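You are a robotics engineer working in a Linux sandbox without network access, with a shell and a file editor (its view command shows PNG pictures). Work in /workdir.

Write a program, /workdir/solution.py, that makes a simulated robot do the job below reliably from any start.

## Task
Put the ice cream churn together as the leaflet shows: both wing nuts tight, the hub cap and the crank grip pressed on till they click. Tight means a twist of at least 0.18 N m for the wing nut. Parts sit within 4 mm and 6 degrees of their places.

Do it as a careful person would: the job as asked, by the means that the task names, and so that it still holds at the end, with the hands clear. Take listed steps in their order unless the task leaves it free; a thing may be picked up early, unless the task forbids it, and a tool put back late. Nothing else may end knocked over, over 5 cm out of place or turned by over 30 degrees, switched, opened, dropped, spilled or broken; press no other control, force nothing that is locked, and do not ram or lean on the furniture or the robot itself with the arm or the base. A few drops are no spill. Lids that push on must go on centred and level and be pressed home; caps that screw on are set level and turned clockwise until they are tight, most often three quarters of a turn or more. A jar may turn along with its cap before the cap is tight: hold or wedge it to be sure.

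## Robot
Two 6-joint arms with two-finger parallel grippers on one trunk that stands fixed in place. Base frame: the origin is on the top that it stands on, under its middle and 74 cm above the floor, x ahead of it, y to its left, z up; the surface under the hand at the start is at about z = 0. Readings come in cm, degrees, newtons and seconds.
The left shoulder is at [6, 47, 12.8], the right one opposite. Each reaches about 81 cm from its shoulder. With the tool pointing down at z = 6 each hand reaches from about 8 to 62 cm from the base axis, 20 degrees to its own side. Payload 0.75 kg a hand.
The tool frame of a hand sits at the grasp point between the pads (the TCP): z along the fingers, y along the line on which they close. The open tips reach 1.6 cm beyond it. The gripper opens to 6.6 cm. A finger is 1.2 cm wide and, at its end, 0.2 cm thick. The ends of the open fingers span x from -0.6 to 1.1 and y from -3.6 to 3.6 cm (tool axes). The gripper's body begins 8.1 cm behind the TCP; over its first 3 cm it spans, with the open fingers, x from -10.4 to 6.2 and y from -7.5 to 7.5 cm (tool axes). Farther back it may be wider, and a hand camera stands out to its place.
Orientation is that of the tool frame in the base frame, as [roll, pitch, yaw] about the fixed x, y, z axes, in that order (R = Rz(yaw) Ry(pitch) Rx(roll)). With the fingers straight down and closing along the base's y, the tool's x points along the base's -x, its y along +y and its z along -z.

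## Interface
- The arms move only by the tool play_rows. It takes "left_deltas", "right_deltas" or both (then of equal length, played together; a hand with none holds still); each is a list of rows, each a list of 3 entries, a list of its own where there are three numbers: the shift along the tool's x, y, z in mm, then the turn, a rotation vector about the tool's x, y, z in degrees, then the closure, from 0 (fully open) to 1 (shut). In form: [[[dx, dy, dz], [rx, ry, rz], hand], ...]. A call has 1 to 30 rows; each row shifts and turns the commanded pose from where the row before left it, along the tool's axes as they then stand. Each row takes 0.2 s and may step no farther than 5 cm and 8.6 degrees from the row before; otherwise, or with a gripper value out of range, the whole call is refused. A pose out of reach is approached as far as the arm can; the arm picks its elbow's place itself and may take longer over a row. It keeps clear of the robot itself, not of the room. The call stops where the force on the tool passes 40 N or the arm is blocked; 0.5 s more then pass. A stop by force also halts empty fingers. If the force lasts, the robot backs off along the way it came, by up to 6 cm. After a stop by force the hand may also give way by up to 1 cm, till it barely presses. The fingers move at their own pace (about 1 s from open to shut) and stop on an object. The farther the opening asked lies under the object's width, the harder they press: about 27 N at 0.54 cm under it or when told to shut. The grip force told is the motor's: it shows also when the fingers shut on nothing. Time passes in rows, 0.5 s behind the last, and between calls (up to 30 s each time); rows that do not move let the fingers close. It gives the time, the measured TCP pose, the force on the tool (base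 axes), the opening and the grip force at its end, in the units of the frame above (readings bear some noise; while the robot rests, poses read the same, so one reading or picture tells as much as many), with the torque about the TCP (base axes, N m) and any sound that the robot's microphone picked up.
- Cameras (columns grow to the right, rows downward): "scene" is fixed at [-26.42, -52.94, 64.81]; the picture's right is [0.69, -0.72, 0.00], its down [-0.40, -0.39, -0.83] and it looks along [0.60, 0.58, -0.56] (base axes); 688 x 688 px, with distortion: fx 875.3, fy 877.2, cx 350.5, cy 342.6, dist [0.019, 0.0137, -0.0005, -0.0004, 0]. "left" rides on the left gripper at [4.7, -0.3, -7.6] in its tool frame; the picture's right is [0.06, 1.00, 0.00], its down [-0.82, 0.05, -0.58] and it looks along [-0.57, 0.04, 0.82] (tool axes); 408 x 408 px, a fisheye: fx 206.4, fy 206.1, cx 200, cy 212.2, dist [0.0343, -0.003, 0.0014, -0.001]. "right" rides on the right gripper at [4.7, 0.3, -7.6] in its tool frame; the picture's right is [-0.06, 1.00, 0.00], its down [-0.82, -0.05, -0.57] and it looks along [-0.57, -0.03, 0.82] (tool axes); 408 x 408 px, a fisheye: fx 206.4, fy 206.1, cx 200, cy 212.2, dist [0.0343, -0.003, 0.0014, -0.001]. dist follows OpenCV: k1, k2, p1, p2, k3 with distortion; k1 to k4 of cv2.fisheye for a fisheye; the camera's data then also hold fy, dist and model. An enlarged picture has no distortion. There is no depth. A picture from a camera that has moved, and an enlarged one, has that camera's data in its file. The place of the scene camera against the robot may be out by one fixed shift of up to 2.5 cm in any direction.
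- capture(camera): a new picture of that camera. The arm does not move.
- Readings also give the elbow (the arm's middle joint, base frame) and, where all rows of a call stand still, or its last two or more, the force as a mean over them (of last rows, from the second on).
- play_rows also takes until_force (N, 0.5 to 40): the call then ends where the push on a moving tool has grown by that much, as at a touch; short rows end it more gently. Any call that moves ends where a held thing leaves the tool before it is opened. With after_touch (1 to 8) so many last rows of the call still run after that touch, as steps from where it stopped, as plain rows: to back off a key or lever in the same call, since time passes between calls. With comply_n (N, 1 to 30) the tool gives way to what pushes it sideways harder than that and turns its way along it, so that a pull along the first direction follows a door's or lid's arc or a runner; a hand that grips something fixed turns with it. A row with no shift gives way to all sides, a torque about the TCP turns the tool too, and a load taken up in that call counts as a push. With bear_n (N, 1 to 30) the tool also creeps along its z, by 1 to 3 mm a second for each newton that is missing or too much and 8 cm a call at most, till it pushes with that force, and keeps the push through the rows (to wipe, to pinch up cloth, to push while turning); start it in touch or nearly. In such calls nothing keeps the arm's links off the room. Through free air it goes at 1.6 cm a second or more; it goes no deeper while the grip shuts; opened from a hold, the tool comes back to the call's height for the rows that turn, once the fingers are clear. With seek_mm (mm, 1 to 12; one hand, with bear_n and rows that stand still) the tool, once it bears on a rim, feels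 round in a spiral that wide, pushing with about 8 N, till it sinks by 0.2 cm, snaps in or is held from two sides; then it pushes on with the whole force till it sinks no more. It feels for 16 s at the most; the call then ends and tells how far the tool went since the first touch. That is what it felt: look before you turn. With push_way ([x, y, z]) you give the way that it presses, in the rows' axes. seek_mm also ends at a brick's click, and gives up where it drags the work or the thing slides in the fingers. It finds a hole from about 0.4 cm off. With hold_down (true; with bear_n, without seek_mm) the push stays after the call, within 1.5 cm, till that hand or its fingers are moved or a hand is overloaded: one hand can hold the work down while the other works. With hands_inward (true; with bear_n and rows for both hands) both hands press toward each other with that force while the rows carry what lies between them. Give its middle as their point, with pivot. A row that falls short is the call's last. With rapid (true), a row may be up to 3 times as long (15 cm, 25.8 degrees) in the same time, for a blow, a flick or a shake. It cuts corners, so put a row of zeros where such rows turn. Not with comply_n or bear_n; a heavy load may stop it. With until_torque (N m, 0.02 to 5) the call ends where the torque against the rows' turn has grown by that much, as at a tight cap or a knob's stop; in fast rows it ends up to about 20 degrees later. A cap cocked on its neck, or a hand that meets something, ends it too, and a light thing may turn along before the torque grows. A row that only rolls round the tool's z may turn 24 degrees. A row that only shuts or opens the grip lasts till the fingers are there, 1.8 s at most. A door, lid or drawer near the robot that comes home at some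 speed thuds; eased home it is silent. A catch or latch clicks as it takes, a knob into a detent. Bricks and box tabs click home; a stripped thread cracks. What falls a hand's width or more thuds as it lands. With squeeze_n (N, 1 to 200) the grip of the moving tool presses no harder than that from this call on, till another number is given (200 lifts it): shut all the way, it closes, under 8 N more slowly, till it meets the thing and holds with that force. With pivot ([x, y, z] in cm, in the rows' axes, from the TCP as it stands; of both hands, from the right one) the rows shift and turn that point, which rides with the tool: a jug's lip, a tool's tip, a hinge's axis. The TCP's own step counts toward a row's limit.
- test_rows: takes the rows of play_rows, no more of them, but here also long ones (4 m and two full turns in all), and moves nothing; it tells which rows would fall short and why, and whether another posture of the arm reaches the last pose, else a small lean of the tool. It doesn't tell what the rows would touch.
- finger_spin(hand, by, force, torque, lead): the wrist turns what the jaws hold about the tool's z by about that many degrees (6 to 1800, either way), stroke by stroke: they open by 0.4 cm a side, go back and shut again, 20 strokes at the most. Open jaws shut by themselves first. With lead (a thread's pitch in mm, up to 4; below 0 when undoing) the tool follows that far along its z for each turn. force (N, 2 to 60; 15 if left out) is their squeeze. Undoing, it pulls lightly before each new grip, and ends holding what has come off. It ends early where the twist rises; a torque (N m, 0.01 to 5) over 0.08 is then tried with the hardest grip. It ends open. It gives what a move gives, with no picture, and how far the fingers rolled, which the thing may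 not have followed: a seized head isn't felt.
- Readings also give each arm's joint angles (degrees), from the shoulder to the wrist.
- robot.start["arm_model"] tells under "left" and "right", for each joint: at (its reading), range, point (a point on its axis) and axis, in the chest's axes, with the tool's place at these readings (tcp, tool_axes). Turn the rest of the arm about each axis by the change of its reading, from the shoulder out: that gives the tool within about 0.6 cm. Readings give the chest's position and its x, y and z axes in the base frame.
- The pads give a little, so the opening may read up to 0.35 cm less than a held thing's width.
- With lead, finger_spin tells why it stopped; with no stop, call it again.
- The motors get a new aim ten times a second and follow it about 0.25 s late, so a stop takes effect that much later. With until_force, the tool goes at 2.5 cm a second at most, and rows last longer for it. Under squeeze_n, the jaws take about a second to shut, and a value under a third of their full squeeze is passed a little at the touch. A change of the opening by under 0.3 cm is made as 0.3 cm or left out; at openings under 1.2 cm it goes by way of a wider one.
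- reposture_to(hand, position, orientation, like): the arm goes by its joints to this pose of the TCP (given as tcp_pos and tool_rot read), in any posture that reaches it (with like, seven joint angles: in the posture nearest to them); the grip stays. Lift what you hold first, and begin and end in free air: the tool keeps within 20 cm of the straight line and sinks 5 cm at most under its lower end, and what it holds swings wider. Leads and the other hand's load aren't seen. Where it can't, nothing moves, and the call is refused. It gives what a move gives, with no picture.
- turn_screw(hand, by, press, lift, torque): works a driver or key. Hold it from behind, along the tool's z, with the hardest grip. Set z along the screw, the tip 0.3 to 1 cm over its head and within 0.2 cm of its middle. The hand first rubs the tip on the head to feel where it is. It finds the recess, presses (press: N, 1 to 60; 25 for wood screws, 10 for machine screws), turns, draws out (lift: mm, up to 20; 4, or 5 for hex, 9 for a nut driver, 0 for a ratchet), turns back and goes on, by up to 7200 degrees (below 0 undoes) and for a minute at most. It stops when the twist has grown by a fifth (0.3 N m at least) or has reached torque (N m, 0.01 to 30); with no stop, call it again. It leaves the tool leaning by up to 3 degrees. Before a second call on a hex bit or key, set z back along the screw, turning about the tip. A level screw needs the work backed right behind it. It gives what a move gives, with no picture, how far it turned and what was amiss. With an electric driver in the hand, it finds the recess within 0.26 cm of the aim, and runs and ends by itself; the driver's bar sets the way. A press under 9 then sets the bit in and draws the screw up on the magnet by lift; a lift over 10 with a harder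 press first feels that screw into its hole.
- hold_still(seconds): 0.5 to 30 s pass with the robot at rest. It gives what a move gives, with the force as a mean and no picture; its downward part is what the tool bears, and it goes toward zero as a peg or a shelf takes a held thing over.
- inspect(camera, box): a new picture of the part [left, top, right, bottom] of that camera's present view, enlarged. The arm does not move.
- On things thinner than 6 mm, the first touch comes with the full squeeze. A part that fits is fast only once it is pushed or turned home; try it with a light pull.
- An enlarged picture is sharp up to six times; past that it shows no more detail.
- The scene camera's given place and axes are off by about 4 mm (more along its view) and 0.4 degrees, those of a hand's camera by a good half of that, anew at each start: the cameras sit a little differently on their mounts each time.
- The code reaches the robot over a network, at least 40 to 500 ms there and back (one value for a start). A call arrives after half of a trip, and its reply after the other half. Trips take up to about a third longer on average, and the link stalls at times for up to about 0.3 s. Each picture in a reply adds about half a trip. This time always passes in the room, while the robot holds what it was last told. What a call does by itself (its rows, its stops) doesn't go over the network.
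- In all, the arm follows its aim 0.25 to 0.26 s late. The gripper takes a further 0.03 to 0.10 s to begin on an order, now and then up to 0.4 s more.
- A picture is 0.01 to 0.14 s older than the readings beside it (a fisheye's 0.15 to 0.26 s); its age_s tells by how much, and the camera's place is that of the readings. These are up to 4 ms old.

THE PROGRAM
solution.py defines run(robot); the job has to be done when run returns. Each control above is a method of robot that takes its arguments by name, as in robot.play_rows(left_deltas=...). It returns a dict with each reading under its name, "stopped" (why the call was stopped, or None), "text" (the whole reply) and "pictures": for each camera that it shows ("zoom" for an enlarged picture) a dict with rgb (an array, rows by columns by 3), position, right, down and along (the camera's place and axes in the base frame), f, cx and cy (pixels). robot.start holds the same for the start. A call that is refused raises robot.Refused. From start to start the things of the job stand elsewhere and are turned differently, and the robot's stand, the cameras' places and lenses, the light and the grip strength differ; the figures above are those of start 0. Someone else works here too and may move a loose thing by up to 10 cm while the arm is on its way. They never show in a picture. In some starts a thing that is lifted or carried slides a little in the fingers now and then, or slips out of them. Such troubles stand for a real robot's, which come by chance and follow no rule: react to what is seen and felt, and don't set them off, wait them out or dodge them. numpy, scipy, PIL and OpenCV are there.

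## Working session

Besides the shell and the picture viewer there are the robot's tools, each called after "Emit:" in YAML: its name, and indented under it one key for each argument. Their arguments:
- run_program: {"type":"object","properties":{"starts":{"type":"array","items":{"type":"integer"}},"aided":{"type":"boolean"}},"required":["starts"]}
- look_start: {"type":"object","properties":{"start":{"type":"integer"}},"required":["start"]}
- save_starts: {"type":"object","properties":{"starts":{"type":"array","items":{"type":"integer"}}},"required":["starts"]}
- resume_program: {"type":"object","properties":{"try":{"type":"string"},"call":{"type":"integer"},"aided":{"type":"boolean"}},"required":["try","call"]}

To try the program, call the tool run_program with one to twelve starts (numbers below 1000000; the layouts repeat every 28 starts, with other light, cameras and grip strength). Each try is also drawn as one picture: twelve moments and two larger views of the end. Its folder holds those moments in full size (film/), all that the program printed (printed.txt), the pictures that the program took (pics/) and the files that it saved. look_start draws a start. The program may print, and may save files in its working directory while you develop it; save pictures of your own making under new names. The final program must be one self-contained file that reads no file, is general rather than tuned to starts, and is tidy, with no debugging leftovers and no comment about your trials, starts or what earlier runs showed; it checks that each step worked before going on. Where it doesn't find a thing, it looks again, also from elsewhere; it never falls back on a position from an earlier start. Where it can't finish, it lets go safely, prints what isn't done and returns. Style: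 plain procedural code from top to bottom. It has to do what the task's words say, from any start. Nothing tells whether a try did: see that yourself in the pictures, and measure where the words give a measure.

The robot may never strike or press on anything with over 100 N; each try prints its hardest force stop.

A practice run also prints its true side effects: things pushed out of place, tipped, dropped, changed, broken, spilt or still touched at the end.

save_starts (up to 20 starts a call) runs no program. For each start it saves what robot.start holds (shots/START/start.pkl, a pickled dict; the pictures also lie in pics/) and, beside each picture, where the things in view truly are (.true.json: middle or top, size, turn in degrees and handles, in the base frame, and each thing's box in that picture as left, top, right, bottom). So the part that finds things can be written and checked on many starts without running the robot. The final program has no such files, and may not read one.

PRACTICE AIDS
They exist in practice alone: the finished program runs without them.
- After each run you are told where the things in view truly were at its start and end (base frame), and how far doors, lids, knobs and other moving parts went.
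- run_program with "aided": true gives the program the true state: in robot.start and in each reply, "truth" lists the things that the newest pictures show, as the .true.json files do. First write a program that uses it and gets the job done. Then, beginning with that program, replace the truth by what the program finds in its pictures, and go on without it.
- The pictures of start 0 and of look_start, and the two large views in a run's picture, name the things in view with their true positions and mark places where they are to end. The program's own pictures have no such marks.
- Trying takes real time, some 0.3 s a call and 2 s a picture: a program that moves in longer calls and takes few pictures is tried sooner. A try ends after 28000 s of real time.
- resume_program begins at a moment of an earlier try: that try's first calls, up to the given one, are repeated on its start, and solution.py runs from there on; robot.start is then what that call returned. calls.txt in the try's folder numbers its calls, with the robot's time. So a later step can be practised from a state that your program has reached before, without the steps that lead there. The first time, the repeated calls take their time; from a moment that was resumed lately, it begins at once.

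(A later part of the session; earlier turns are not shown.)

Emit:
run_program:
  starts: [56,57,58,59,61,62,63,64,65,66]
  aided: true

```text
start 56: the program ran to its end; ended at 1228 s after 907 calls; force stops 0; side effects: none; picture: runs/036_start56/film.png
truly, at the start (base frame, cm): churn tub middle [18.2, 3.6, 8.8], turned -101.0 degrees; freezer can middle [18.9, 22.7, 5.8], turned 106.0 degrees; dasher middle [21.3, 32.6, 9.0], turned 75.0 degrees; can lid middle [32.7, 47.0, 1.2], turned 127.0 degrees; churn bridge middle [30.9, -17.5, 0.6], turned -90.0 degrees; brass bush middle [42.4, -5.4, 1.1], turned 62.0 degrees; churn crank middle [34.3, 7.0, 1.4], turned -81.0 degrees; wing nut middle [10.4, -13.3, 0.8], turned 101.0 degrees; wing nut middle [29.9, -31.1, 0.8], turned -150.0 degrees; hub cap middle [46.0, -20.8, 0.9], turned 79.0 degrees; crank grip middle [30.8, -3.4, 1.2], turned 109.0 degrees; dasher block middle [36.8, 29.5, 1.2], turned -90.0 degrees; ice cream churn leaflet middle [56.8, 7.0, 13.3], turned -93.0 degrees; pump collar middle [32.8, -49.0, 1.7], turned -90.0 degrees
truly, at the end (base frame, cm): churn tub middle [18.2, 3.6, 8.8], turned -101.0 degrees; freezer can middle [18.2, 3.7, 7.6], turned 94.0 degrees; can lid middle [18.2, 3.7, 13.9], turned 54.0 degrees; churn bridge middle [18.2, 3.6, 16.2], turned -101.0 degrees; brass bush middle [18.2, 3.6, 16.8], turned 79.0 degrees; churn crank middle [17.8, 1.3, 19.1], turned -99.0 degrees; wing nut middle [16.7, -4.5, 17.8], turned 154.0 degrees; wing nut middle [19.8, 11.6, 17.8], turned 169.0 degrees; hub cap middle [18.2, 3.6, 20.2], turned 123.0 degrees; crank grip middle [17.4, -1.5, 20.3], turned -145.0 degrees; pump stand middle [27.3,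 -75.0, 1.5], turned -90.0 degrees; dosing cup middle [23.3, -56.0, 2.6], turned -90.0 degrees; square pump jar middle [34.8, -58.0, 5.3], turned -84.0 degrees; pump barrel middle [34.8, -89.0, 6.1], turned -90.0 degrees; pump collar middle [32.8, -49.0, 1.7], turned -90.0 degrees; pump plunger middle [34.8, -98.5, 6.0], turned -90.0 degrees
The churn is together.

start 57: the program ran to its end; ended at 1247 s after 903 calls; force stops 0; side effects: none; picture: runs/036_start57/film.png
truly, at the start (base frame, cm): churn tub middle [30.8, 10.2, 8.8], turned -105.0 degrees; freezer can middle [19.1, 55.0, 5.8], turned 12.0 degrees; dasher middle [30.8, 26.4, 9.0], turned -61.0 degrees; can lid middle [16.5, 33.5, 1.2], turned 77.0 degrees; churn bridge middle [44.0, 11.4, 0.6], turned -86.0 degrees; brass bush middle [47.5, 7.9, 1.1], turned 93.0 degrees; churn crank middle [37.6, -8.3, 1.4], turned 114.0 degrees; wing nut middle [14.2, 13.6, 0.8], turned -101.0 degrees; wing nut middle [38.2, -24.8, 0.8], turned -106.0 degrees; hub cap middle [16.8, 8.1, 0.9], turned -15.0 degrees; crank grip middle [13.3, 2.4, 1.2], turned 110.0 degrees; ice cream churn leaflet middle [61.3, 14.9, 13.3], turned -87.0 degrees; dasher block middle [41.8, 39.5, 1.2], turned -90.0 degrees; pump collar middle [37.8, -39.0, 1.7], turned -90.0 degrees
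truly, at the end (base frame, cm): churn tub middle [30.8, 10.3, 8.8], turned -104.0 degrees; freezer can middle [30.8, 10.3, 7.6], turned -70.0 degrees; can lid middle [30.8, 10.2, 14.0], turned -66.0 degrees; churn bridge middle [30.7, 10.3, 16.2], turned -104.0 degrees; brass bush middle [30.8, 10.3, 16.8], turned 65.0 degrees; churn crank middle [31.4, 12.6, 19.1], turned 74.0 degrees; wing nut middle [32.8, 18.3, 17.8], turned -36.0 degrees; wing nut middle [28.9, 2.4, 17.8], turned -148.0 degrees; hub cap middle [30.7, 10.3, 20.1], turned -111.0 degrees; crank grip middle [32.2, 15.2, 20.5], turned -110.0 degrees; pump stand middle [32.3, -65.0, 1.5], turned -90.0 degrees; pump barrel middle [39.8, -79.0, 6.1], turned -90.0 degrees; dosing cup middle [28.3, -46.0, 2.6], turned -90.0 degrees; drying block middle [39.8, -86.0, 1.7], turned -90.0 degrees
Setback with the can: the can is not as it was.
The churn is together.

start 58: the program ran to its end; ended at 1429 s after 1012 calls; force stops 0; side effects: none; picture: runs/036_start58/film.png
truly, at the start (base frame, cm): churn tub middle [25.1, 25.5, 8.8], turned 92.0 degrees; freezer can middle [21.5, 62.5, 5.8], turned 155.0 degrees; dasher middle [31.7, 44.4, 9.0], turned 77.0 degrees; can lid middle [12.3, 32.4, 1.2], turned 90.0 degrees; churn bridge middle [44.0, -1.3, 0.6], turned -91.0 degrees; brass bush middle [42.8, 35.5, 1.1], turned -171.0 degrees; churn crank middle [13.5, -6.0, 1.4], turned 109.0 degrees; wing nut middle [43.0, 17.2, 0.8], turned 156.0 degrees; wing nut middle [30.8, 3.6, 0.8], turned -170.0 degrees; hub cap middle [49.3, 12.9, 0.9], turned 103.0 degrees; crank grip middle [28.6, 9.3, 1.2], turned -8.0 degrees; square pump jar middle [39.8, -38.0, 5.3], turned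 -84.0 degrees; pump stand middle [32.3, -55.0, 1.5], turned -90.0 degrees; dosing cup middle [28.3, -36.0, 2.6], turned -90.0 degrees; pump barrel middle [39.8, -69.0, 6.1], turned -90.0 degrees; dasher block middle [41.8, 49.5, 1.2], turned -90.0 degrees
truly, at the end (base frame, cm): churn tub middle [25.2, 25.5, 8.8], turned 93.0 degrees; freezer can middle [25.1, 25.5, 7.6], turned 61.0 degrees; can lid middle [25.1, 25.5, 14.0], turned -16.0 degrees; churn bridge middle [25.1, 25.6, 16.2], turned -87.0 degrees; brass bush middle [25.1, 25.6, 16.8], turned 166.0 degrees; churn crank middle [25.0, 28.0, 19.1], turned 92.0 degrees; wing nut middle [25.6, 17.3, 17.8], turned 81.0 degrees; wing nut middle [24.8, 33.7, 17.8], turned -161.0 degrees; hub cap middle [25.1, 25.6, 20.2], turned 71.0 degrees; crank grip middle [24.9, 30.7, 20.5], turned 103.0 degrees; pump barrel middle [39.8, -69.0, 6.1], turned -90.0 degrees; pump stand middle [32.3, -55.0, 1.5], turned -90.0 degrees; pump plunger middle [39.8, -78.5, 6.0], turned -90.0 degrees; drying block middle [39.8, -76.0, 1.7], turned -90.0 degrees
Setback with the bush: the bush is not as it was.
Setback with the crank: stopped in row 6 (left hand): the held thing left the tool; the commanded pose is now the measured one.
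The churn is together.

start 59: the program ran to its end; ended at 1397 s after 1003 calls; force stops 0; side effects: none; picture: runs/036_start59/film.png
truly, at the start (base frame, cm): churn tub middle [29.8, 0.8, 8.8], turned -81.0 degrees; freezer can middle [17.0, 34.8, 5.8], turned -71.0 degrees; dasher middle [46.2, 37.1, 9.0], turned 122.0 degrees; can lid middle [12.1, 0.9, 1.2], turned 59.0 degrees; churn bridge middle [10.2, -17.4, 0.6], turned -118.0 degrees; brass bush middle [13.2, 22.2, 1.1], turned 5.0 degrees; churn crank middle [24.3, -42.8, 1.4], turned 45.0 degrees; wing nut middle [27.9, -23.9, 0.8], turned -52.0 degrees; wing nut middle [10.6, -34.2, 0.8], turned -123.0 degrees; hub cap middle [34.2, -20.1, 0.9], turned -47.0 degrees; crank grip middle [22.6, -16.6, 1.2], turned -27.0 degrees; pump collar middle [32.8, -54.0, 1.7], turned -90.0 degrees; dasher block middle [36.8, 24.5, 1.2], turned -90.0 degrees; square pump jar middle [34.8, -63.0, 5.3], turned -84.0 degrees; dosing cup middle [23.3, -61.0, 2.6], turned -90.0 degrees
truly, at the end (base frame, cm): churn tub middle [29.8, 0.8, 8.8], turned -82.0 degrees; freezer can middle [29.8, 0.9, 7.6], turned -83.0 degrees; can lid middle [29.9, 0.8, 13.9], turned 139.0 degrees; churn bridge middle [29.8, 0.7, 16.2], turned -82.0 degrees; brass bush middle [29.9, 0.7, 16.8], turned 17.0 degrees; churn crank middle [30.3, -1.6, 19.1], turned -80.0 degrees; wing nut middle [28.6, 8.9, 17.8], turned -170.0 degrees; wing nut middle [31.0, -7.3, 17.8], turned -37.0 degrees; hub cap middle [29.9, 0.7, 20.2], turned -79.0 degrees; crank grip middle [30.8, -4.3, 20.5], turned -68.0 degrees; dosing cup middle [23.3, -61.0, 2.6], turned -90.0 degrees; pump stand middle [27.3, -80.0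, 1.5], turned -90.0 degrees; square pump jar middle [34.8, -63.0, 5.3], turned -84.0 degrees; pump collar middle [32.8, -54.0, 1.7], turned -90.0 degrees; pump barrel middle [34.8, -94.0, 6.1], turned -90.0 degrees
Setback with the bridge: the bridge is not as it was.
Setback with the second nut: the hand does not get to the second nut.
The churn is together.

start 61: the program ran to its end; ended at 1658 s after 918 calls; force stops 0; side effects: none; picture: runs/036_start61/film.png
truly, at the start (base frame, cm): churn tub middle [32.9, -18.9, 8.8], turned 100.0 degrees; freezer can middle [17.4, 30.2, 5.8], turned 62.0 degrees; dasher middle [36.8, 1.6, 9.0], turned 96.0 degrees; can lid middle [32.0, 16.0, 1.2], turned 169.0 degrees; churn bridge middle [49.1, -36.1, 0.6], turned 100.0 degrees; brass bush middle [48.2, -1.8, 1.1], turned 161.0 degrees; churn crank middle [17.6, -6.3, 1.4], turned 81.0 degrees; wing nut middle [25.6, -38.9, 0.8], turned -115.0 degrees; wing nut middle [19.6, -31.3, 0.8], turned 75.0 degrees; hub cap middle [40.1, -34.9, 0.9], turned 56.0 degrees; crank grip middle [42.6, -3.3, 1.2], turned 90.0 degrees; pump collar middle [37.8, -59.0, 1.7], turned -90.0 degrees; dasher block middle [41.8, 19.5, 1.2], turned -90.0 degrees
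truly, at the end (base frame, cm): churn tub middle [32.9, -18.9, 8.8], turned 101.0 degrees; freezer can middle [32.9, -19.0, 7.6], turned 14.0 degrees; dasher middle [32.8, -19.1, 11.2], turned 101.0 degrees; can lid middle [32.8, -19.1, 13.9], turned 150.0 degrees; churn bridge middle [32.8, -19.0, 16.2], turned 101.0 degrees; brass bush middle [32.8, -19.0, 16.8], turned 166.0 degrees; churn crank middle [32.3, -16.7, 19.2], turned 101.0 degrees; wing nut middle [34.4, -27.0, 17.8], turned 116.0 degrees; wing nut middle [31.4, -10.9, 17.8], turned 71.0 degrees; hub cap middle [32.8, -19.1, 20.1], turned 133.0 degrees; crank grip middle [31.8, -14.1, 20.6], turned 157.0 degrees; dosing cup middle [28.3, -66.0, 2.6], turned -90.0 degrees; pump stand middle [32.3, -85.0, 1.5], turned -90.0 degrees; square pump jar middle [39.8, -68.0, 5.3], turned -84.0 degrees; pump collar middle [37.8, -59.0, 1.7], turned -90.0 degrees; pump barrel middle [39.8, -99.0, 6.1], turned -90.0 degrees
Setback with the grip: the grip is not as it was.
The churn is together.

start 62: the program ran to its end; ended at 1713 s after 1210 calls; force stops 4, the hardest at 42 N; side effects: none; picture: runs/036_start62/film.png
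truly, at the start (base frame, cm): churn tub middle [22.2, 3.7, 8.8], turned 173.0 degrees; freezer can middle [20.4, 36.8, 5.8], turned -116.0 degrees; dasher middle [29.6, 22.8, 9.0], turned 17.0 degrees; can lid middle [39.3, 8.1, 1.2], turned -177.0 degrees; churn bridge middle [43.7, -20.3, 0.6], turned -109.0 degrees; brass bush middle [41.9, 16.4, 1.1], turned -156.0 degrees; churn crank middle [29.2, -14.7, 1.4], turned 147.0 degrees; wing nut middle [21.7, 22.7, 0.8], turned 168.0 degrees; wing nut middle [19.6, -14.7, 0.8], turned 146.0 degrees; hub cap middle [20.2, -7.8, 0.9], turned 14.0 degrees; crank grip middle [44.0, -0.9, 1.2], turned -51.0 degrees; ice cream churn leaflet middle [61.0, 2.6, 13.3], turned -87.0 degrees; dasher block middle [41.8, 29.5, 1.2], turned -90.0 degrees; pump collar middle [37.8, -49.0, 1.7], turned -90.0 degrees; dosing cup middle [28.3, -56.0, 2.6], turned -90.0 degrees; square pump jar middle [39.8, -58.0, 5.3], turned -84.0 degrees
truly, at the end (base frame, cm): churn tub middle [22.2, 3.7, 8.8], turned 173.0 degrees; freezer can middle [22.1, 3.8, 7.6], turned -165.0 degrees; can lid middle [22.2, 3.7, 13.9], turned -171.0 degrees; churn bridge middle [22.2, 3.7, 16.2], turned 173.0 degrees; brass bush middle [22.2, 3.7, 16.8], turned -141.0 degrees; churn crank middle [23.5, 5.8, 19.1], turned 55.0 degrees; wing nut middle [30.4, 2.7, 17.8], turned -20.0 degrees; wing nut middle [14.1, 4.8, 17.8], turned -79.0 degrees; hub cap middle [22.1, 3.8, 20.2], turned 106.0 degrees; crank grip middle [25.0, 8.1, 20.3], turned -136.0 degrees; pump stand middle [32.3, -75.0, 1.5], turned -90.0 degrees; dosing cup middle [28.3, -56.0, 2.6], turned -90.0 degrees; square pump jar middle [39.8, -58.0, 5.3], turned -84.0 degrees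; pump barrel middle [39.8, -89.0, 6.1], turned -90.0 degrees; pump collar middle [37.8, -49.0, 1.7], turned -90.0 degrees
Setback with the first nut: the first nut is not as it was.
Setback with the crank: the crank is not as it was.
Setback with the grip: the grip has not clicked.
Setback with the grip: the grip has not clicked.
Setback with the grip: the grip has not clicked.
Setback with the grip: stopped in row 3 (left hand): the force on the tool passed its limit at 42 N (the readings are from after the stop); the commanded pose is now the measured one.
Setback with the grip: the grip has not clicked.
Setback with the grip: stopped in row 2 (left hand): the force on the tool passed its limit at 41 N (the readings are from after the stop); the commanded pose is now the measured one.
Setback with the grip: stopped in row 3 (left hand): the force on the tool passed its limit at 40 N (the readings are from after the stop); the commanded pose is now the measured one.
Setback with the grip: stopped in row 3 (left hand): the force on the tool passed its limit at 40 N (the readings are from after the stop); the commanded pose is now the measured one.
Not done: grip.

start 63: the program ran to its end; ended at 216 s after 85 calls; force stops 0; side effects: none; picture: runs/036_start63/film.png
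truly, at the start (base frame, cm): churn tub middle [14.2, 15.9, 8.8], turned -65.0 degrees; freezer can middle [19.5, 61.6, 5.8], turned -10.0 degrees; dasher middle [30.5, 32.0, 9.0], turned -43.0 degrees; can lid middle [29.6, 53.3, 1.2], turned 38.0 degrees; churn bridge middle [41.8, -3.1, 0.6], turned 115.0 degrees; brass bush middle [33.2, 62.8, 1.1], turned 179.0 degrees; churn crank middle [40.0, 34.1, 1.4], turned 52.0 degrees; wing nut middle [48.3, 19.3, 0.8], turned -159.0 degrees; wing nut middle [26.8, 41.7, 0.8], turned -93.0 degrees; hub cap middle [22.7, -14.9, 0.9], turned -157.0 degrees; crank grip middle [40.5, 16.0, 1.2], turned -51.0 degrees; square pump jar middle [39.8, -38.0, 5.3], turned -84.0 degrees; pump stand middle [32.3, -55.0, 1.5], turned -90.0 degrees; dosing cup middle [28.3, -36.0, 2.6], turned -90.0 degrees; pump barrel middle [39.8, -69.0, 6.1], turned -90.0 degrees; dasher block middle [41.8, 49.5, 1.2], turned -90.0 degrees
truly, at the end (base frame, cm): churn tub middle [14.2, 15.9, 8.8], turned -65.0 degrees; freezer can middle [19.5, 61.6, 5.8], turned -10.0 degrees; dasher middle [30.5, 32.0, 9.0], turned -43.0 degrees; can lid middle [29.6, 53.3, 1.2], turned 38.0 degrees; churn bridge middle [41.8, -3.1, 0.6], turned 115.0 degrees; brass bush middle [33.2, 62.8, 1.1], turned 179.0 degrees; churn crank middle [40.0, 34.1, 1.4], turned 52.0 degrees; wing nut middle [48.3, 19.3, 0.8], turned -159.0 degrees; wing nut middle [26.8, 41.7, 0.8], turned -93.0 degrees; hub cap middle [22.7, -14.9, 0.9], turned -157.0 degrees; crank grip middle [40.5, 16.0, 1.2], turned -51.0 degrees; pump barrel middle [39.8, -69.0, 6.1], turned -90.0 degrees; pump stand middle [32.3, -55.0, 1.5], turned -90.0 degrees; pump plunger middle [39.8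, -78.5, 6.0], turned -90.0 degrees; drying block middle [39.8, -76.0, 1.7], turned -90.0 degrees
Setback with the can: no grasp leads the can to its place.
Setback with the can: no grasp leads the can to its place.
Setback with the can: no grasp leads the can to its place.
Setback with the can: no grasp leads the can to its place.
Setback with the can: no grasp leads the can to its place.
Setback with the can: no grasp leads the can to its place.
Setback with the can: no grasp leads the can to its place.
Setback with the can: no grasp leads the can to its place.
Not done: can, dasher, lid, bridge, bush, first nut, second nut, crank, cap, grip.

start 64: the program ran to its end; ended at 1855 s after 1051 calls; force stops 0; side effects: none; picture: runs/036_start64/film.png
truly, at the start (base frame, cm): churn tub middle [26.7, -6.2, 8.8], turned -90.0 degrees; freezer can middle [17.7, 30.4, 5.8], turned 61.0 degrees; dasher middle [42.0, 2.8, 9.0], turned 97.0 degrees; can lid middle [12.2, 12.4, 1.2], turned 11.0 degrees; churn bridge middle [41.4, -25.2, 0.6], turned -72.0 degrees; brass bush middle [19.7, 21.4, 1.1], turned 158.0 degrees; churn crank middle [10.4, 3.3, 1.4], turned 158.0 degrees; wing nut middle [43.5, -8.4, 0.8], turned -105.0 degrees; wing nut middle [23.1, -24.9, 0.8], turned -28.0 degrees; hub cap middle [36.6, -6.0, 0.9], turned -133.0 degrees; crank grip middle [10.7, -8.6, 1.2], turned 1.0 degrees; ice cream churn leaflet middle [58.0, -7.9, 13.3], turned -91.0 degrees; dasher block middle [36.8, 19.5, 1.2], turned -90.0 degrees; pump collar middle [32.8, -59.0, 1.7], turned -90.0 degrees
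truly, at the end (base frame, cm): churn tub middle [26.7, -6.2, 8.8], turned -90.0 degrees; freezer can middle [26.7, -6.4, 7.6], turned 68.0 degrees; can lid middle [26.7, -6.3, 13.9], turned -2.0 degrees; churn bridge middle [26.7, -6.1, 16.2], turned -90.0 degrees; brass bush middle [26.7, -6.2, 16.8], turned -135.0 degrees; churn crank middle [26.6, -3.8, 19.2], turned 91.0 degrees; wing nut middle [26.6, 2.0, 17.8], turned -30.0 degrees; wing nut middle [26.7, -14.4, 17.8], turned 152.0 degrees; hub cap middle [26.7, -6.2, 20.1], turned 161.0 degrees; crank grip middle [26.6, -1.1, 20.6], turned -122.0 degrees; dosing cup middle [23.3, -66.0, 2.6], turned -90.0 degrees; pump stand middle [27.3, -85.0, 1.5], turned -90.0 degrees; square pump jar middle [34.8, -68.0, 5.3], turned -84.0 degrees; pump collar middle [32.8, -59.0, 1.7], turned -90.0 degrees; pump barrel middle [34.8, -99.0, 6.1], turned -90.0 degrees
Setback with the can: the can is not as it was.
Setback with the can: the can is not as it was.
Setback with the can: the can is not as it was.
Setback with the can: the can is not as it was.
Setback with the can: the can is not as it was.
The churn is together.

start 65: the program ran to its end; ended at 1388 s after 937 calls; force stops 0; side effects: none; picture: runs/036_start65/film.png
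truly, at the start (base frame, cm): churn tub middle [16.5, 2.6, 8.8], turned 97.0 degrees; freezer can middle [33.3, 6.9, 5.8], turned 8.0 degrees; dasher middle [29.1, 14.8, 9.0], turned 10.0 degrees; can lid middle [16.6, 25.6, 1.2], turned 65.0 degrees; churn bridge middle [43.7, -24.7, 0.6], turned 107.0 degrees; brass bush middle [14.4, 17.0, 1.1], turned -81.0 degrees; churn crank middle [14.1, -33.9, 1.4], turned 145.0 degrees; wing nut middle [28.0, 22.4, 0.8], turned -69.0 degrees; wing nut middle [26.2, -14.2, 0.8], turned 0.0 degrees; hub cap middle [6.6, -13.1, 0.9], turned 166.0 degrees; crank grip middle [34.2, -2.6, 1.2], turned -20.0 degrees; pump collar middle [32.8, -49.0, 1.7], turned -90.0 degrees; square pump jar middle [34.8, -58.0, 5.3], turned -84.0 degrees; dasher block middle [36.8, 29.5, 1.2], turned -90.0 degrees; dosing cup middle [23.3, -56.0, 2.6], turned -90.0 degrees; flavor pump leaflet middle [57.7, -75.0, 13.3], turned -90.0 degrees
truly, at the end (base frame, cm): churn tub middle [16.5, 2.6, 8.8], turned 97.0 degrees; freezer can middle [16.5, 2.7, 7.6], turned -27.0 degrees; can lid middle [16.4, 2.6, 14.1], turned 1.0 degrees; churn bridge middle [16.5, 2.6, 16.2], turned 97.0 degrees; brass bush middle [16.4, 2.5, 16.8], turned -64.0 degrees; churn crank middle [16.6, 0.1, 19.1], turned -85.0 degrees; wing nut middle [15.6, 10.8, 17.8], turned -76.0 degrees; wing nut middle [17.5, -5.5, 17.8], turned 42.0 degrees; hub cap middle [16.4, 2.5, 20.2], turned 143.0 degrees; crank grip middle [16.9, -2.6, 20.5], turned 125.0 degrees; pump stand middle [27.3, -75.0, 1.5], turned -90.0 degrees; dosing cup middle [23.3, -56.0, 2.6], turned -90.0 degrees; square pump jar middle [34.8, -58.0, 5.3], turned -84.0 degrees; pump barrel middle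 [34.8, -89.0, 6.1], turned -90.0 degrees; pump collar middle [32.8, -49.0, 1.7], turned -90.0 degrees; drying block middle [34.8, -96.0, 1.7], turned -90.0 degrees
Setback with the lid: the lid is not as it was.
Setback with the second nut: stopped in row 3 (left hand): the held thing left the tool; the commanded pose is now the measured one.
The churn is together.

start 66: the program ran to its end; ended at 1369 s after 1030 calls; force stops 0; side effects: none; picture: runs/036_start66/film.png
truly, at the start (base frame, cm): churn tub middle [36.4, -8.7, 8.8], turned -155.0 degrees; freezer can middle [38.8, 33.5, 5.8], turned 156.0 degrees; dasher middle [31.4, 19.0, 9.0], turned -79.0 degrees; can lid middle [19.3, -4.9, 1.2], turned -82.0 degrees; churn bridge middle [46.3, -36.9, 0.6], turned 115.0 degrees; brass bush middle [20.9, 22.2, 1.1], turned 66.0 degrees; churn crank middle [15.1, -19.3, 1.4], turned 66.0 degrees; wing nut middle [21.2, 16.8, 0.8], turned 31.0 degrees; wing nut middle [22.7, -24.2, 0.8], turned -90.0 degrees; hub cap middle [25.6, -46.0, 0.9], turned 20.0 degrees; crank grip middle [46.8, -22.9, 1.2], turned -142.0 degrees; dasher block middle [41.8, 19.5, 1.2], turned -90.0 degrees; ice cream churn leaflet middle [62.7, -5.0, 13.3], turned -90.0 degrees; pump collar middle [37.8, -59.0, 1.7], turned -90.0 degrees
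truly, at the end (base frame, cm): churn tub middle [36.4, -8.7, 8.8], turned -155.0 degrees; freezer can middle [36.3, -8.7, 7.6], turned 80.0 degrees; dasher middle [36.3, -8.8, 11.2], turned -156.0 degrees; can lid middle [36.3, -8.7, 14.0], turned -86.0 degrees; churn bridge middle [36.5, -8.7, 16.2], turned -154.0 degrees; brass bush middle [36.4, -8.7, 16.8], turned 61.0 degrees; churn crank middle [38.5, -7.7, 19.1], turned 26.0 degrees; wing nut middle [43.8, -5.2, 17.8], turned 23.0 degrees; wing nut middle [29.0, -12.2, 17.8], turned -170.0 degrees; hub cap middle [36.4, -8.7, 20.1], turned -41.0 degrees; crank grip middle [40.9, -6.5, 20.5], turned -137.0 degrees; dosing cup middle [28.3, -66.0, 2.6], turned -90.0 degrees; pump stand middle [32.3, -85.0, 1.5], turned -90.0 degrees; square pump jar middle [39.8, -68.0, 5.3], turned -84.0 degrees; pump collar middle [37.8, -59.0, 1.7], turned -90.0 degrees; pump barrel middle [39.8, -99.0, 6.1], turned -90.0 degrees
Setback with the can: the can is not as it was.
Setback with the bush: the bush cannot be set down as it is held.
The churn is together.
```

```bash
cd /workdir; grep -v "  pic" runs/036_start62/log.txt | awk '/cap done/{f=1} f' | cut -c1-220 | head -120; grep -v "  pic" runs/036_start63/log.txt | cut -c1-220 | head -40
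```

```text
[903] == checkpoint cap done sim 1324 s, real 1433 s
[903]    truth cap [22.2, 3.8, 20.1] yaw 44.0 tilt 0 | belief-truth [ 0.01 -0.07  0.03] yaw 68 tilt 0.6
[903] plan grip left tilt -70 [14.56 18.56  1.05]
[934]    sink 0.00 [0.01 0.05 0.01] 2.92
[935]    sink -0.25 [ 0.05 -0.07  0.19] 9.36
[941] plan grip left tilt 52 None
[970]    lined [0.   0.02 0.08]
[971]    sink 1.80 [ 0.13 -0.02 -0.14] 0.99
[972]    sink 1.20 [ 0.04  0.03 -0.06] 0.75
[973]    sink 0.60 [ 0.07 -0.01 -0.16] 1.46
[974]    sink -0.00 [0.05 0.02 0.15] 1.73
[974]   stopped at 0.15190587958105772
[974]    truth grip [27.3, 3.3, 20.6] yaw 160.0 tilt 2 | belief-truth [-0.01 -0.15  0.03] yaw -36 tilt 2.4
[981]   seated? grip [ 0.04 -0.05  0.14] lean 0.9 turn -2.9
[981] == checkpoint grip on sim 1422 s, real 1550 s
[981] stance left (np.float64(-64.08896395879617), 6) -90
[994]    sink 0.00 [-0.04  0.1   0.12] 2.76
[995]    sink -0.25 [0.05 0.02 0.11] 4.72
[996] play_rows stopped: None ['heard: snap'] {}
[996]    sink -0.50 [ 0.18 -0.02  0.14] 8.59
[996] touch at -0.35877071167931973
[997]    press 7 [ 0.01  0.01 -0.02] [2.67, -4.14, 9.63]
[998]    press 11 [ 0.04  0.09 -0.03] [2.68, -2.34, 12.12]
[999] play_rows stopped: None ['heard: pop'] {}
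[999]    press 15 [ 0.25  0.08 -0.24] [1.23, 2.0, 14.93]
[1000]    press 19 [ 0.22  0.31 -0.22] [5.58, -4.44, 17.05]
[1001]    press 23 [ 0.31  0.15 -0.3 ] [2.28, 5.02, 21.32]
[1002]    press 26 [ 0.31  0.06 -0.31] [4.85, 0.41, 28.6]
[1003]    press 29 [ 0.32 -0.01 -0.32] [4.45, 1.24, 30.56]
[1004]    press 32 [ 0.31  0.02 -0.32] [4.69, 1.95, 35.27]
[1011] pressed False [-0.06 -0.    0.02] [-4.98 -0.17 18.24]
[1011]    truth grip [27.4, 3.2, 20.3] yaw 161.0 tilt 7 | belief-truth [-0.03 -0.03 -0.01] yaw -38 tilt 6.7
[1011]    truth crank [24.6, 3.5, 19.1] yaw -5.0 tilt 7 | belief-truth [ 0.02 -0.07  0.02] yaw -5 tilt 5.2
[1011]    truth bush [22.2, 3.8, 16.8] yaw -140.0 tilt 0 | belief-truth [-0.01 -0.1   0.06] yaw -83 tilt 0.7
[1011]    truth dasher [22.1, 3.8, 11.2] yaw -5.0 tilt 1 | belief-truth [ 0.18 -0.07  0.01] yaw -95 tilt 0.3
Setback with the grip: the grip has not clicked.
[1011] stance left (np.float64(-63.95518808034312), 6) 90
[1028]    sink 0.00 [ 0.02 -0.    0.14] 2.6
[1029]    sink -0.25 [0.   0.08 0.37] 3.7
[1029] touch at 0.12159639678163714
[1030]    press 7 [ 0.19  0.14 -0.25] [3.88, -4.8, 7.5]
[1031]    press 11 [ 0.37  0.01 -0.37] [2.37, 0.35, 13.66]
[1032]    press 15 [ 0.28  0.31 -0.29] [6.32, -4.96, 13.99]
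[1033]    press 19 [ 0.39  0.07 -0.44] [1.63, 4.22, 18.14]
[1034]    press 23 [ 0.37 -0.07 -0.46] [4.72, 0.67, 26.73]
[1035]    press 26 [ 0.35  0.18 -0.44] [8.09, -5.34, 25.13]
[1036]    press 29 [ 0.39  0.07 -0.45] [2.17, 5.38, 27.07]
[1037]    press 32 [ 0.38  0.01 -0.46] [3.69, 3.67, 32.35]
[1044] pressed False [ 0.02 -0.01  0.04] [-5.   -0.11 18.18]
[1044]    truth grip [27.4, 3.2, 20.3] yaw 162.0 tilt 7 | belief-truth [-0.02 -0.08 -0.07] yaw -38 tilt 6.9
[1044]    truth crank [24.6, 3.5, 19.1] yaw -5.0 tilt 7 | belief-truth [-0.01 -0.06 -0.  ] yaw -5 tilt 5.7
[1044]    truth bush [22.2, 3.8, 16.8] yaw -140.0 tilt 0 | belief-truth [ 0.   -0.11  0.06] yaw -82 tilt 0.7
[1044]    truth dasher [22.1, 3.8, 11.2] yaw -5.0 tilt 1 | belief-truth [ 0.18 -0.07  0.01] yaw -95 tilt 0.3
Setback with the grip: the grip has not clicked.
[1046] stance left (np.float64(-64.0162100223357), 6) 90
[1056]    sink 0.00 [ 0.05 -0.    0.11] 3.11
[1057]    sink -0.25 [ 0.05 -0.    0.35] 2.43
[1057] touch at 0.09657542941272723
[1058]    press 7 [ 0.2   0.06 -0.21] [3.04, -4.39, 7.44]
[1059]    press 11 [ 0.27  0.19 -0.23] [5.34, -5.26, 11.01]
[1060]    press 15 [ 0.37  0.13 -0.37] [2.22, 3.27, 16.4]
[1061]    press 19 [ 0.33  0.17 -0.34] [5.56, -3.19, 17.34]
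[1062]    press 23 [ 0.39  0.12 -0.4 ] [2.72, 4.83, 23.37]
[1063]    press 26 [ 0.4  -0.02 -0.42] [4.11, 0.65, 29.3]
[1064]    press 29 [ 0.41 -0.07 -0.44] [7.12, -4.02, 36.72]
[1065]    press 32 [ 0.4  -0.03 -0.44] [7.92, -4.75, 33.55]
[1072] pressed False [ 0.06 -0.01  0.17] [-5.03 -0.13 18.2 ]
[1072]    truth grip [27.4, 3.2, 20.3] yaw 162.0 tilt 7 | belief-truth [ 0.01 -0.09 -0.05] yaw -38 tilt 7.2
[1072]    truth crank [24.6, 3.5, 19.1] yaw -5.0 tilt 7 | belief-truth [-0.03 -0.04 -0.08] yaw -4 tilt 6.2
[1072]    truth bush [22.2, 3.8, 16.8] yaw -141.0 tilt 0 | belief-truth [ 0.03 -0.11  0.04] yaw -82 tilt 0.6
[1072]    truth dasher [22.1, 3.8, 11.2] yaw -5.0 tilt 1 | belief-truth [ 0.18 -0.07  0.01] yaw -95 tilt 0.3
Setback with the grip: the grip has not clicked.
[1074] stance left (np.float64(-63.991071617527275), 6) 90
[1089]    sink 0.00 [ 0.05 -0.05  0.1 ] 2.91
[1090]    sink -0.25 [0.11 0.07 0.31] 2.58
[1090] touch at 0.06112334137976916
[1091]    press 7 [ 0.08  0.08 -0.07] [1.14, -1.17, 4.39]
[1092]    press 11 [ 0.11  0.19 -0.14] [1.81, 0.1, 6.15]
[1093]    press 15 [ 0.31  0.13 -0.36] [2.84, 0.63, 17.46]
[1094]    press 19 [ 0.25  0.2  -0.31] [5.93, -4.49, 18.15]
[1095]    press 23 [ 0.34  0.11 -0.39] [3.09, 5.07, 24.25]
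[1096]    press 26 [ 0.33  0.07 -0.39] [4.32, 2.25, 30.59]
[1097]    press 29 [ 0.32  0.01 -0.4 ] [5.6, -0.44, 36.83]
[1098] play_rows stopped: stopped in row 3 (left hand): the force on the tool passed its limit at 42 N (the readings are from after the stop); the commanded pose is now the measured one ['stops so far: 1, the hardest at 
Setback with the grip: stopped in row 3 (left hand): the force on the tool passed its limit at 42 N (the readings are from after the stop); the commanded pose is now the measured one.
[1099] play_rows stopped: None ['stops so far: 1, the hardest at 42 N'] {}
[1100] play_rows stopped: None ['stops so far: 1, the hardest at 42 N'] {}
[1100] stance left (np.float64(-63.99384976950634), 6) 90
[1101] play_rows stopped: None ['stops so far: 1, the hardest at 42 N'] {}
[1102] play_rows stopped: None ['stops so far: 1, the hardest at 42 N'] {}
[1103] play_rows stopped: None ['stops so far: 1, the hardest at 42 N'] {}
[1108] play_rows stopped: None ['stops so far: 1, the hardest at 42 N'] {}
[1109] play_rows stopped: None ['stops so far: 1, the hardest at 42 N'] {}
[1110] play_rows stopped: None ['stops so far: 1, the hardest at 42 N'] {}
[1110]    sink 0.00 [-0.03 -0.03  0.17] 1.48
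[1110] touch at 0.17304975659714117
[1111] play_rows stopped: None ['stops so far: 1, the hardest at 42 N'] {}
[1111]    press 7 [-0.2   0.1  -0.21] [-0.54, 0.97, 0.37]
[1112] play_rows stopped: None ['stops so far: 1, the hardest at 42 N'] {}
[1112]    press 11 [ 0.17 -0.03 -1.63] [0.98, -0.76, 2.37]
[1113] play_rows stopped: None ['stops so far: 1, the hardest at 42 N'] {}
[1113]    press 15 [-0.37  0.06 -3.66] [3.63, -5.5, 2.25]
[1114] play_rows stopped: None ['stops so far: 1, the hardest at 42 N'] {}
[1114]    press 19 [-0.25  0.08 -5.41] [1.17, -3.3, 1.63]
[1115] play_rows stopped: None ['stops so far: 1, the hardest at 42 N'] {}
[1115]    press 23 [-0.26  0.06 -5.58] [-1.54, 1.66, 19.49]
[1116] play_rows stopped: None ['stops so far: 1, the hardest at 42 N'] {}
[1116]    press 26 [-0.25  0.05 -5.57] [-3.31, 6.81, 30.44]
[1117] play_rows stopped: None ['stops so far: 1, the hardest at 42 N'] {}
[1117]    press 29 [-0.24  0.03 -5.56] [-5.97, 12.65, 31.05]
[1118] play_rows stopped: None ['stops so far: 1, the hardest at 42 N'] {}
[1118]    press 32 [-0.24  0.04 -5.57] [-4.68, 9.24, 34.66]
[1119] play_rows stopped: None ['stops so far: 1, the hardest at 42 N'] {}
[1120] play_rows stopped: None ['stops so far: 1, the hardest at 42 N'] {}
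[1121] play_rows stopped: None ['stops so far: 1, the hardest at 42 N'] {}
[1125] pressed False [0.07 0.03 0.25] [-5.03 -0.12 18.2 ]
[1125]    truth grip [25.5, 7.8, 20.3] yaw -143.0 tilt 6 | belief-truth [ 1.91 -4.71 -0.06] yaw -38 tilt 7.1
[1125]    truth crank [23.7, 5.7, 19.1] yaw 49.0 tilt 6 | belief-truth [ 0.83 -2.27 -0.14] yaw -4 tilt 6.5
[1125]    truth bush [22.1, 3.8, 16.8] yaw -136.0 tilt 0 | belief-truth [ 0.14 -0.11  0.05] yaw -83 tilt 0.6
[1125]    truth dasher [22.2, 3.8, 11.2] yaw 49.0 tilt 0 | belief-truth [ 0.08 -0.07  0.01] yaw -95 tilt 0.3
[1]   recognise scene [15.15 16.68  9.13] tub 0.73
[26]   recognise scene [41.75 48.86  1.75] block 0.66
[27]   recognise scene [42.67 -2.78  0.69] bridge 0.85
[28]   recognise scene [ 23.6 -14.4   0.5] cap 0.73
[29]   recognise scene [42.  14.   0.5] grip 0.73
[30]   recognise scene [49.6 20.   0.5] first nut 0.66
[31]   recognise scene [31.2 32.4  0.5] crank 0.00
[32]   recognise scene [32.8 35.6  0.5] crank 0.00
[33]   recognise scene [40.4 33.6  0.5] crank 0.73
[34]   recognise scene [37.2 39.6  0.5] second nut 0.00
[35]   recognise scene [28.  42.8  0.5] second nut 0.69
[36]   recognise scene [32.  51.6  0.5] lid 0.70
[37]   recognise scene [34.  62.4  0.5] bush 0.73
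[45]   recognise right camera [ 32.12 -42.24   3.41] can 0.00
[51]   recognise left camera [30.84 32.47  8.96] dasher 0.70
[67]   recognise left camera [14.44 19.26  4.52] can 0.00
[75]   recognise right camera [ 36.05 -52.69   3.32] can 0.00
[79]   recognise right camera [ 40.04 -71.62   3.63] can 0.00
[84]   recognise left camera [55.89 39.82  3.51] can 0.63
[84] missing []
[84]    truth tub [14.2, 15.9, 8.8] yaw -65.0 tilt 0 | belief-truth [ 0.3   0.25 -0.08] yaw 115 tilt 0.2
[84]    truth block [41.8, 49.5, 1.2] yaw -90.0 tilt 0 | belief-truth [ 0.43  0.32 -0.02] yaw 90 tilt 0.3
[84]    truth can [19.5, 61.6, 5.8] yaw -10.0 tilt 0 | belief-truth [ 35.86 -21.86  -2.58] yaw -5 tilt 87.2
[84]    truth dasher [30.5, 32.0, 9.0] yaw -43.0 tilt 0 | belief-truth [0.28 0.32 0.  ] yaw 48 tilt 0.1
[84]    truth lid [29.6, 53.3, 1.2] yaw 38.0 tilt 0 | belief-truth [ 0.43  0.36 -0.05] yaw 11 tilt 0.2
[84]    truth bridge [41.8, -3.1, 0.6] yaw 115.0 tilt 0 | belief-truth [ 0.24  0.06 -0.04] yaw 114 tilt 0.2
[84]    truth bush [33.2, 62.8, 1.1] yaw 179.0 tilt 0 | belief-truth [ 0.46  0.51 -0.05] yaw 11 tilt 0.1
[84]    truth first nut [48.3, 19.3, 0.8] yaw -159.0 tilt 90 | belief-truth [ 0.31  0.19 -0.01] yaw -159 tilt 89.9
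[84]    truth second nut [26.8, 41.7, 0.8] yaw -93.0 tilt 90 | belief-truth [ 0.32  0.25 -0.02] yaw -93 tilt 90.2
[84]    truth crank [40.0, 34.1, 1.4] yaw 52.0 tilt 0 | belief-truth [ 0.37  0.22 -0.  ] yaw 52 tilt 0.2
[84]    truth cap [22.7, -14.9, 0.9] yaw -157.0 tilt 0 | belief-truth [ 0.13  0.   -0.05] yaw 11 tilt 0.0
[84]    truth grip [40.5, 16.0, 1.2] yaw -51.0 tilt 85 | belief-truth [0.31 0.16 0.  ] yaw -142 tilt 85.6
[84] == checkpoint survey sim 191 s, real 197 s
Setback with the can: no grasp leads the can to its place.
Setback with the can: no grasp leads the can to its place.
Setback with the can: no grasp leads the can to its place.
Setback with the can: no grasp leads the can to its place.
Setback with the can: no grasp leads the can to its place.
Setback with the can: no grasp leads the can to its place.
Setback with the can: no grasp leads the can to its place.
```

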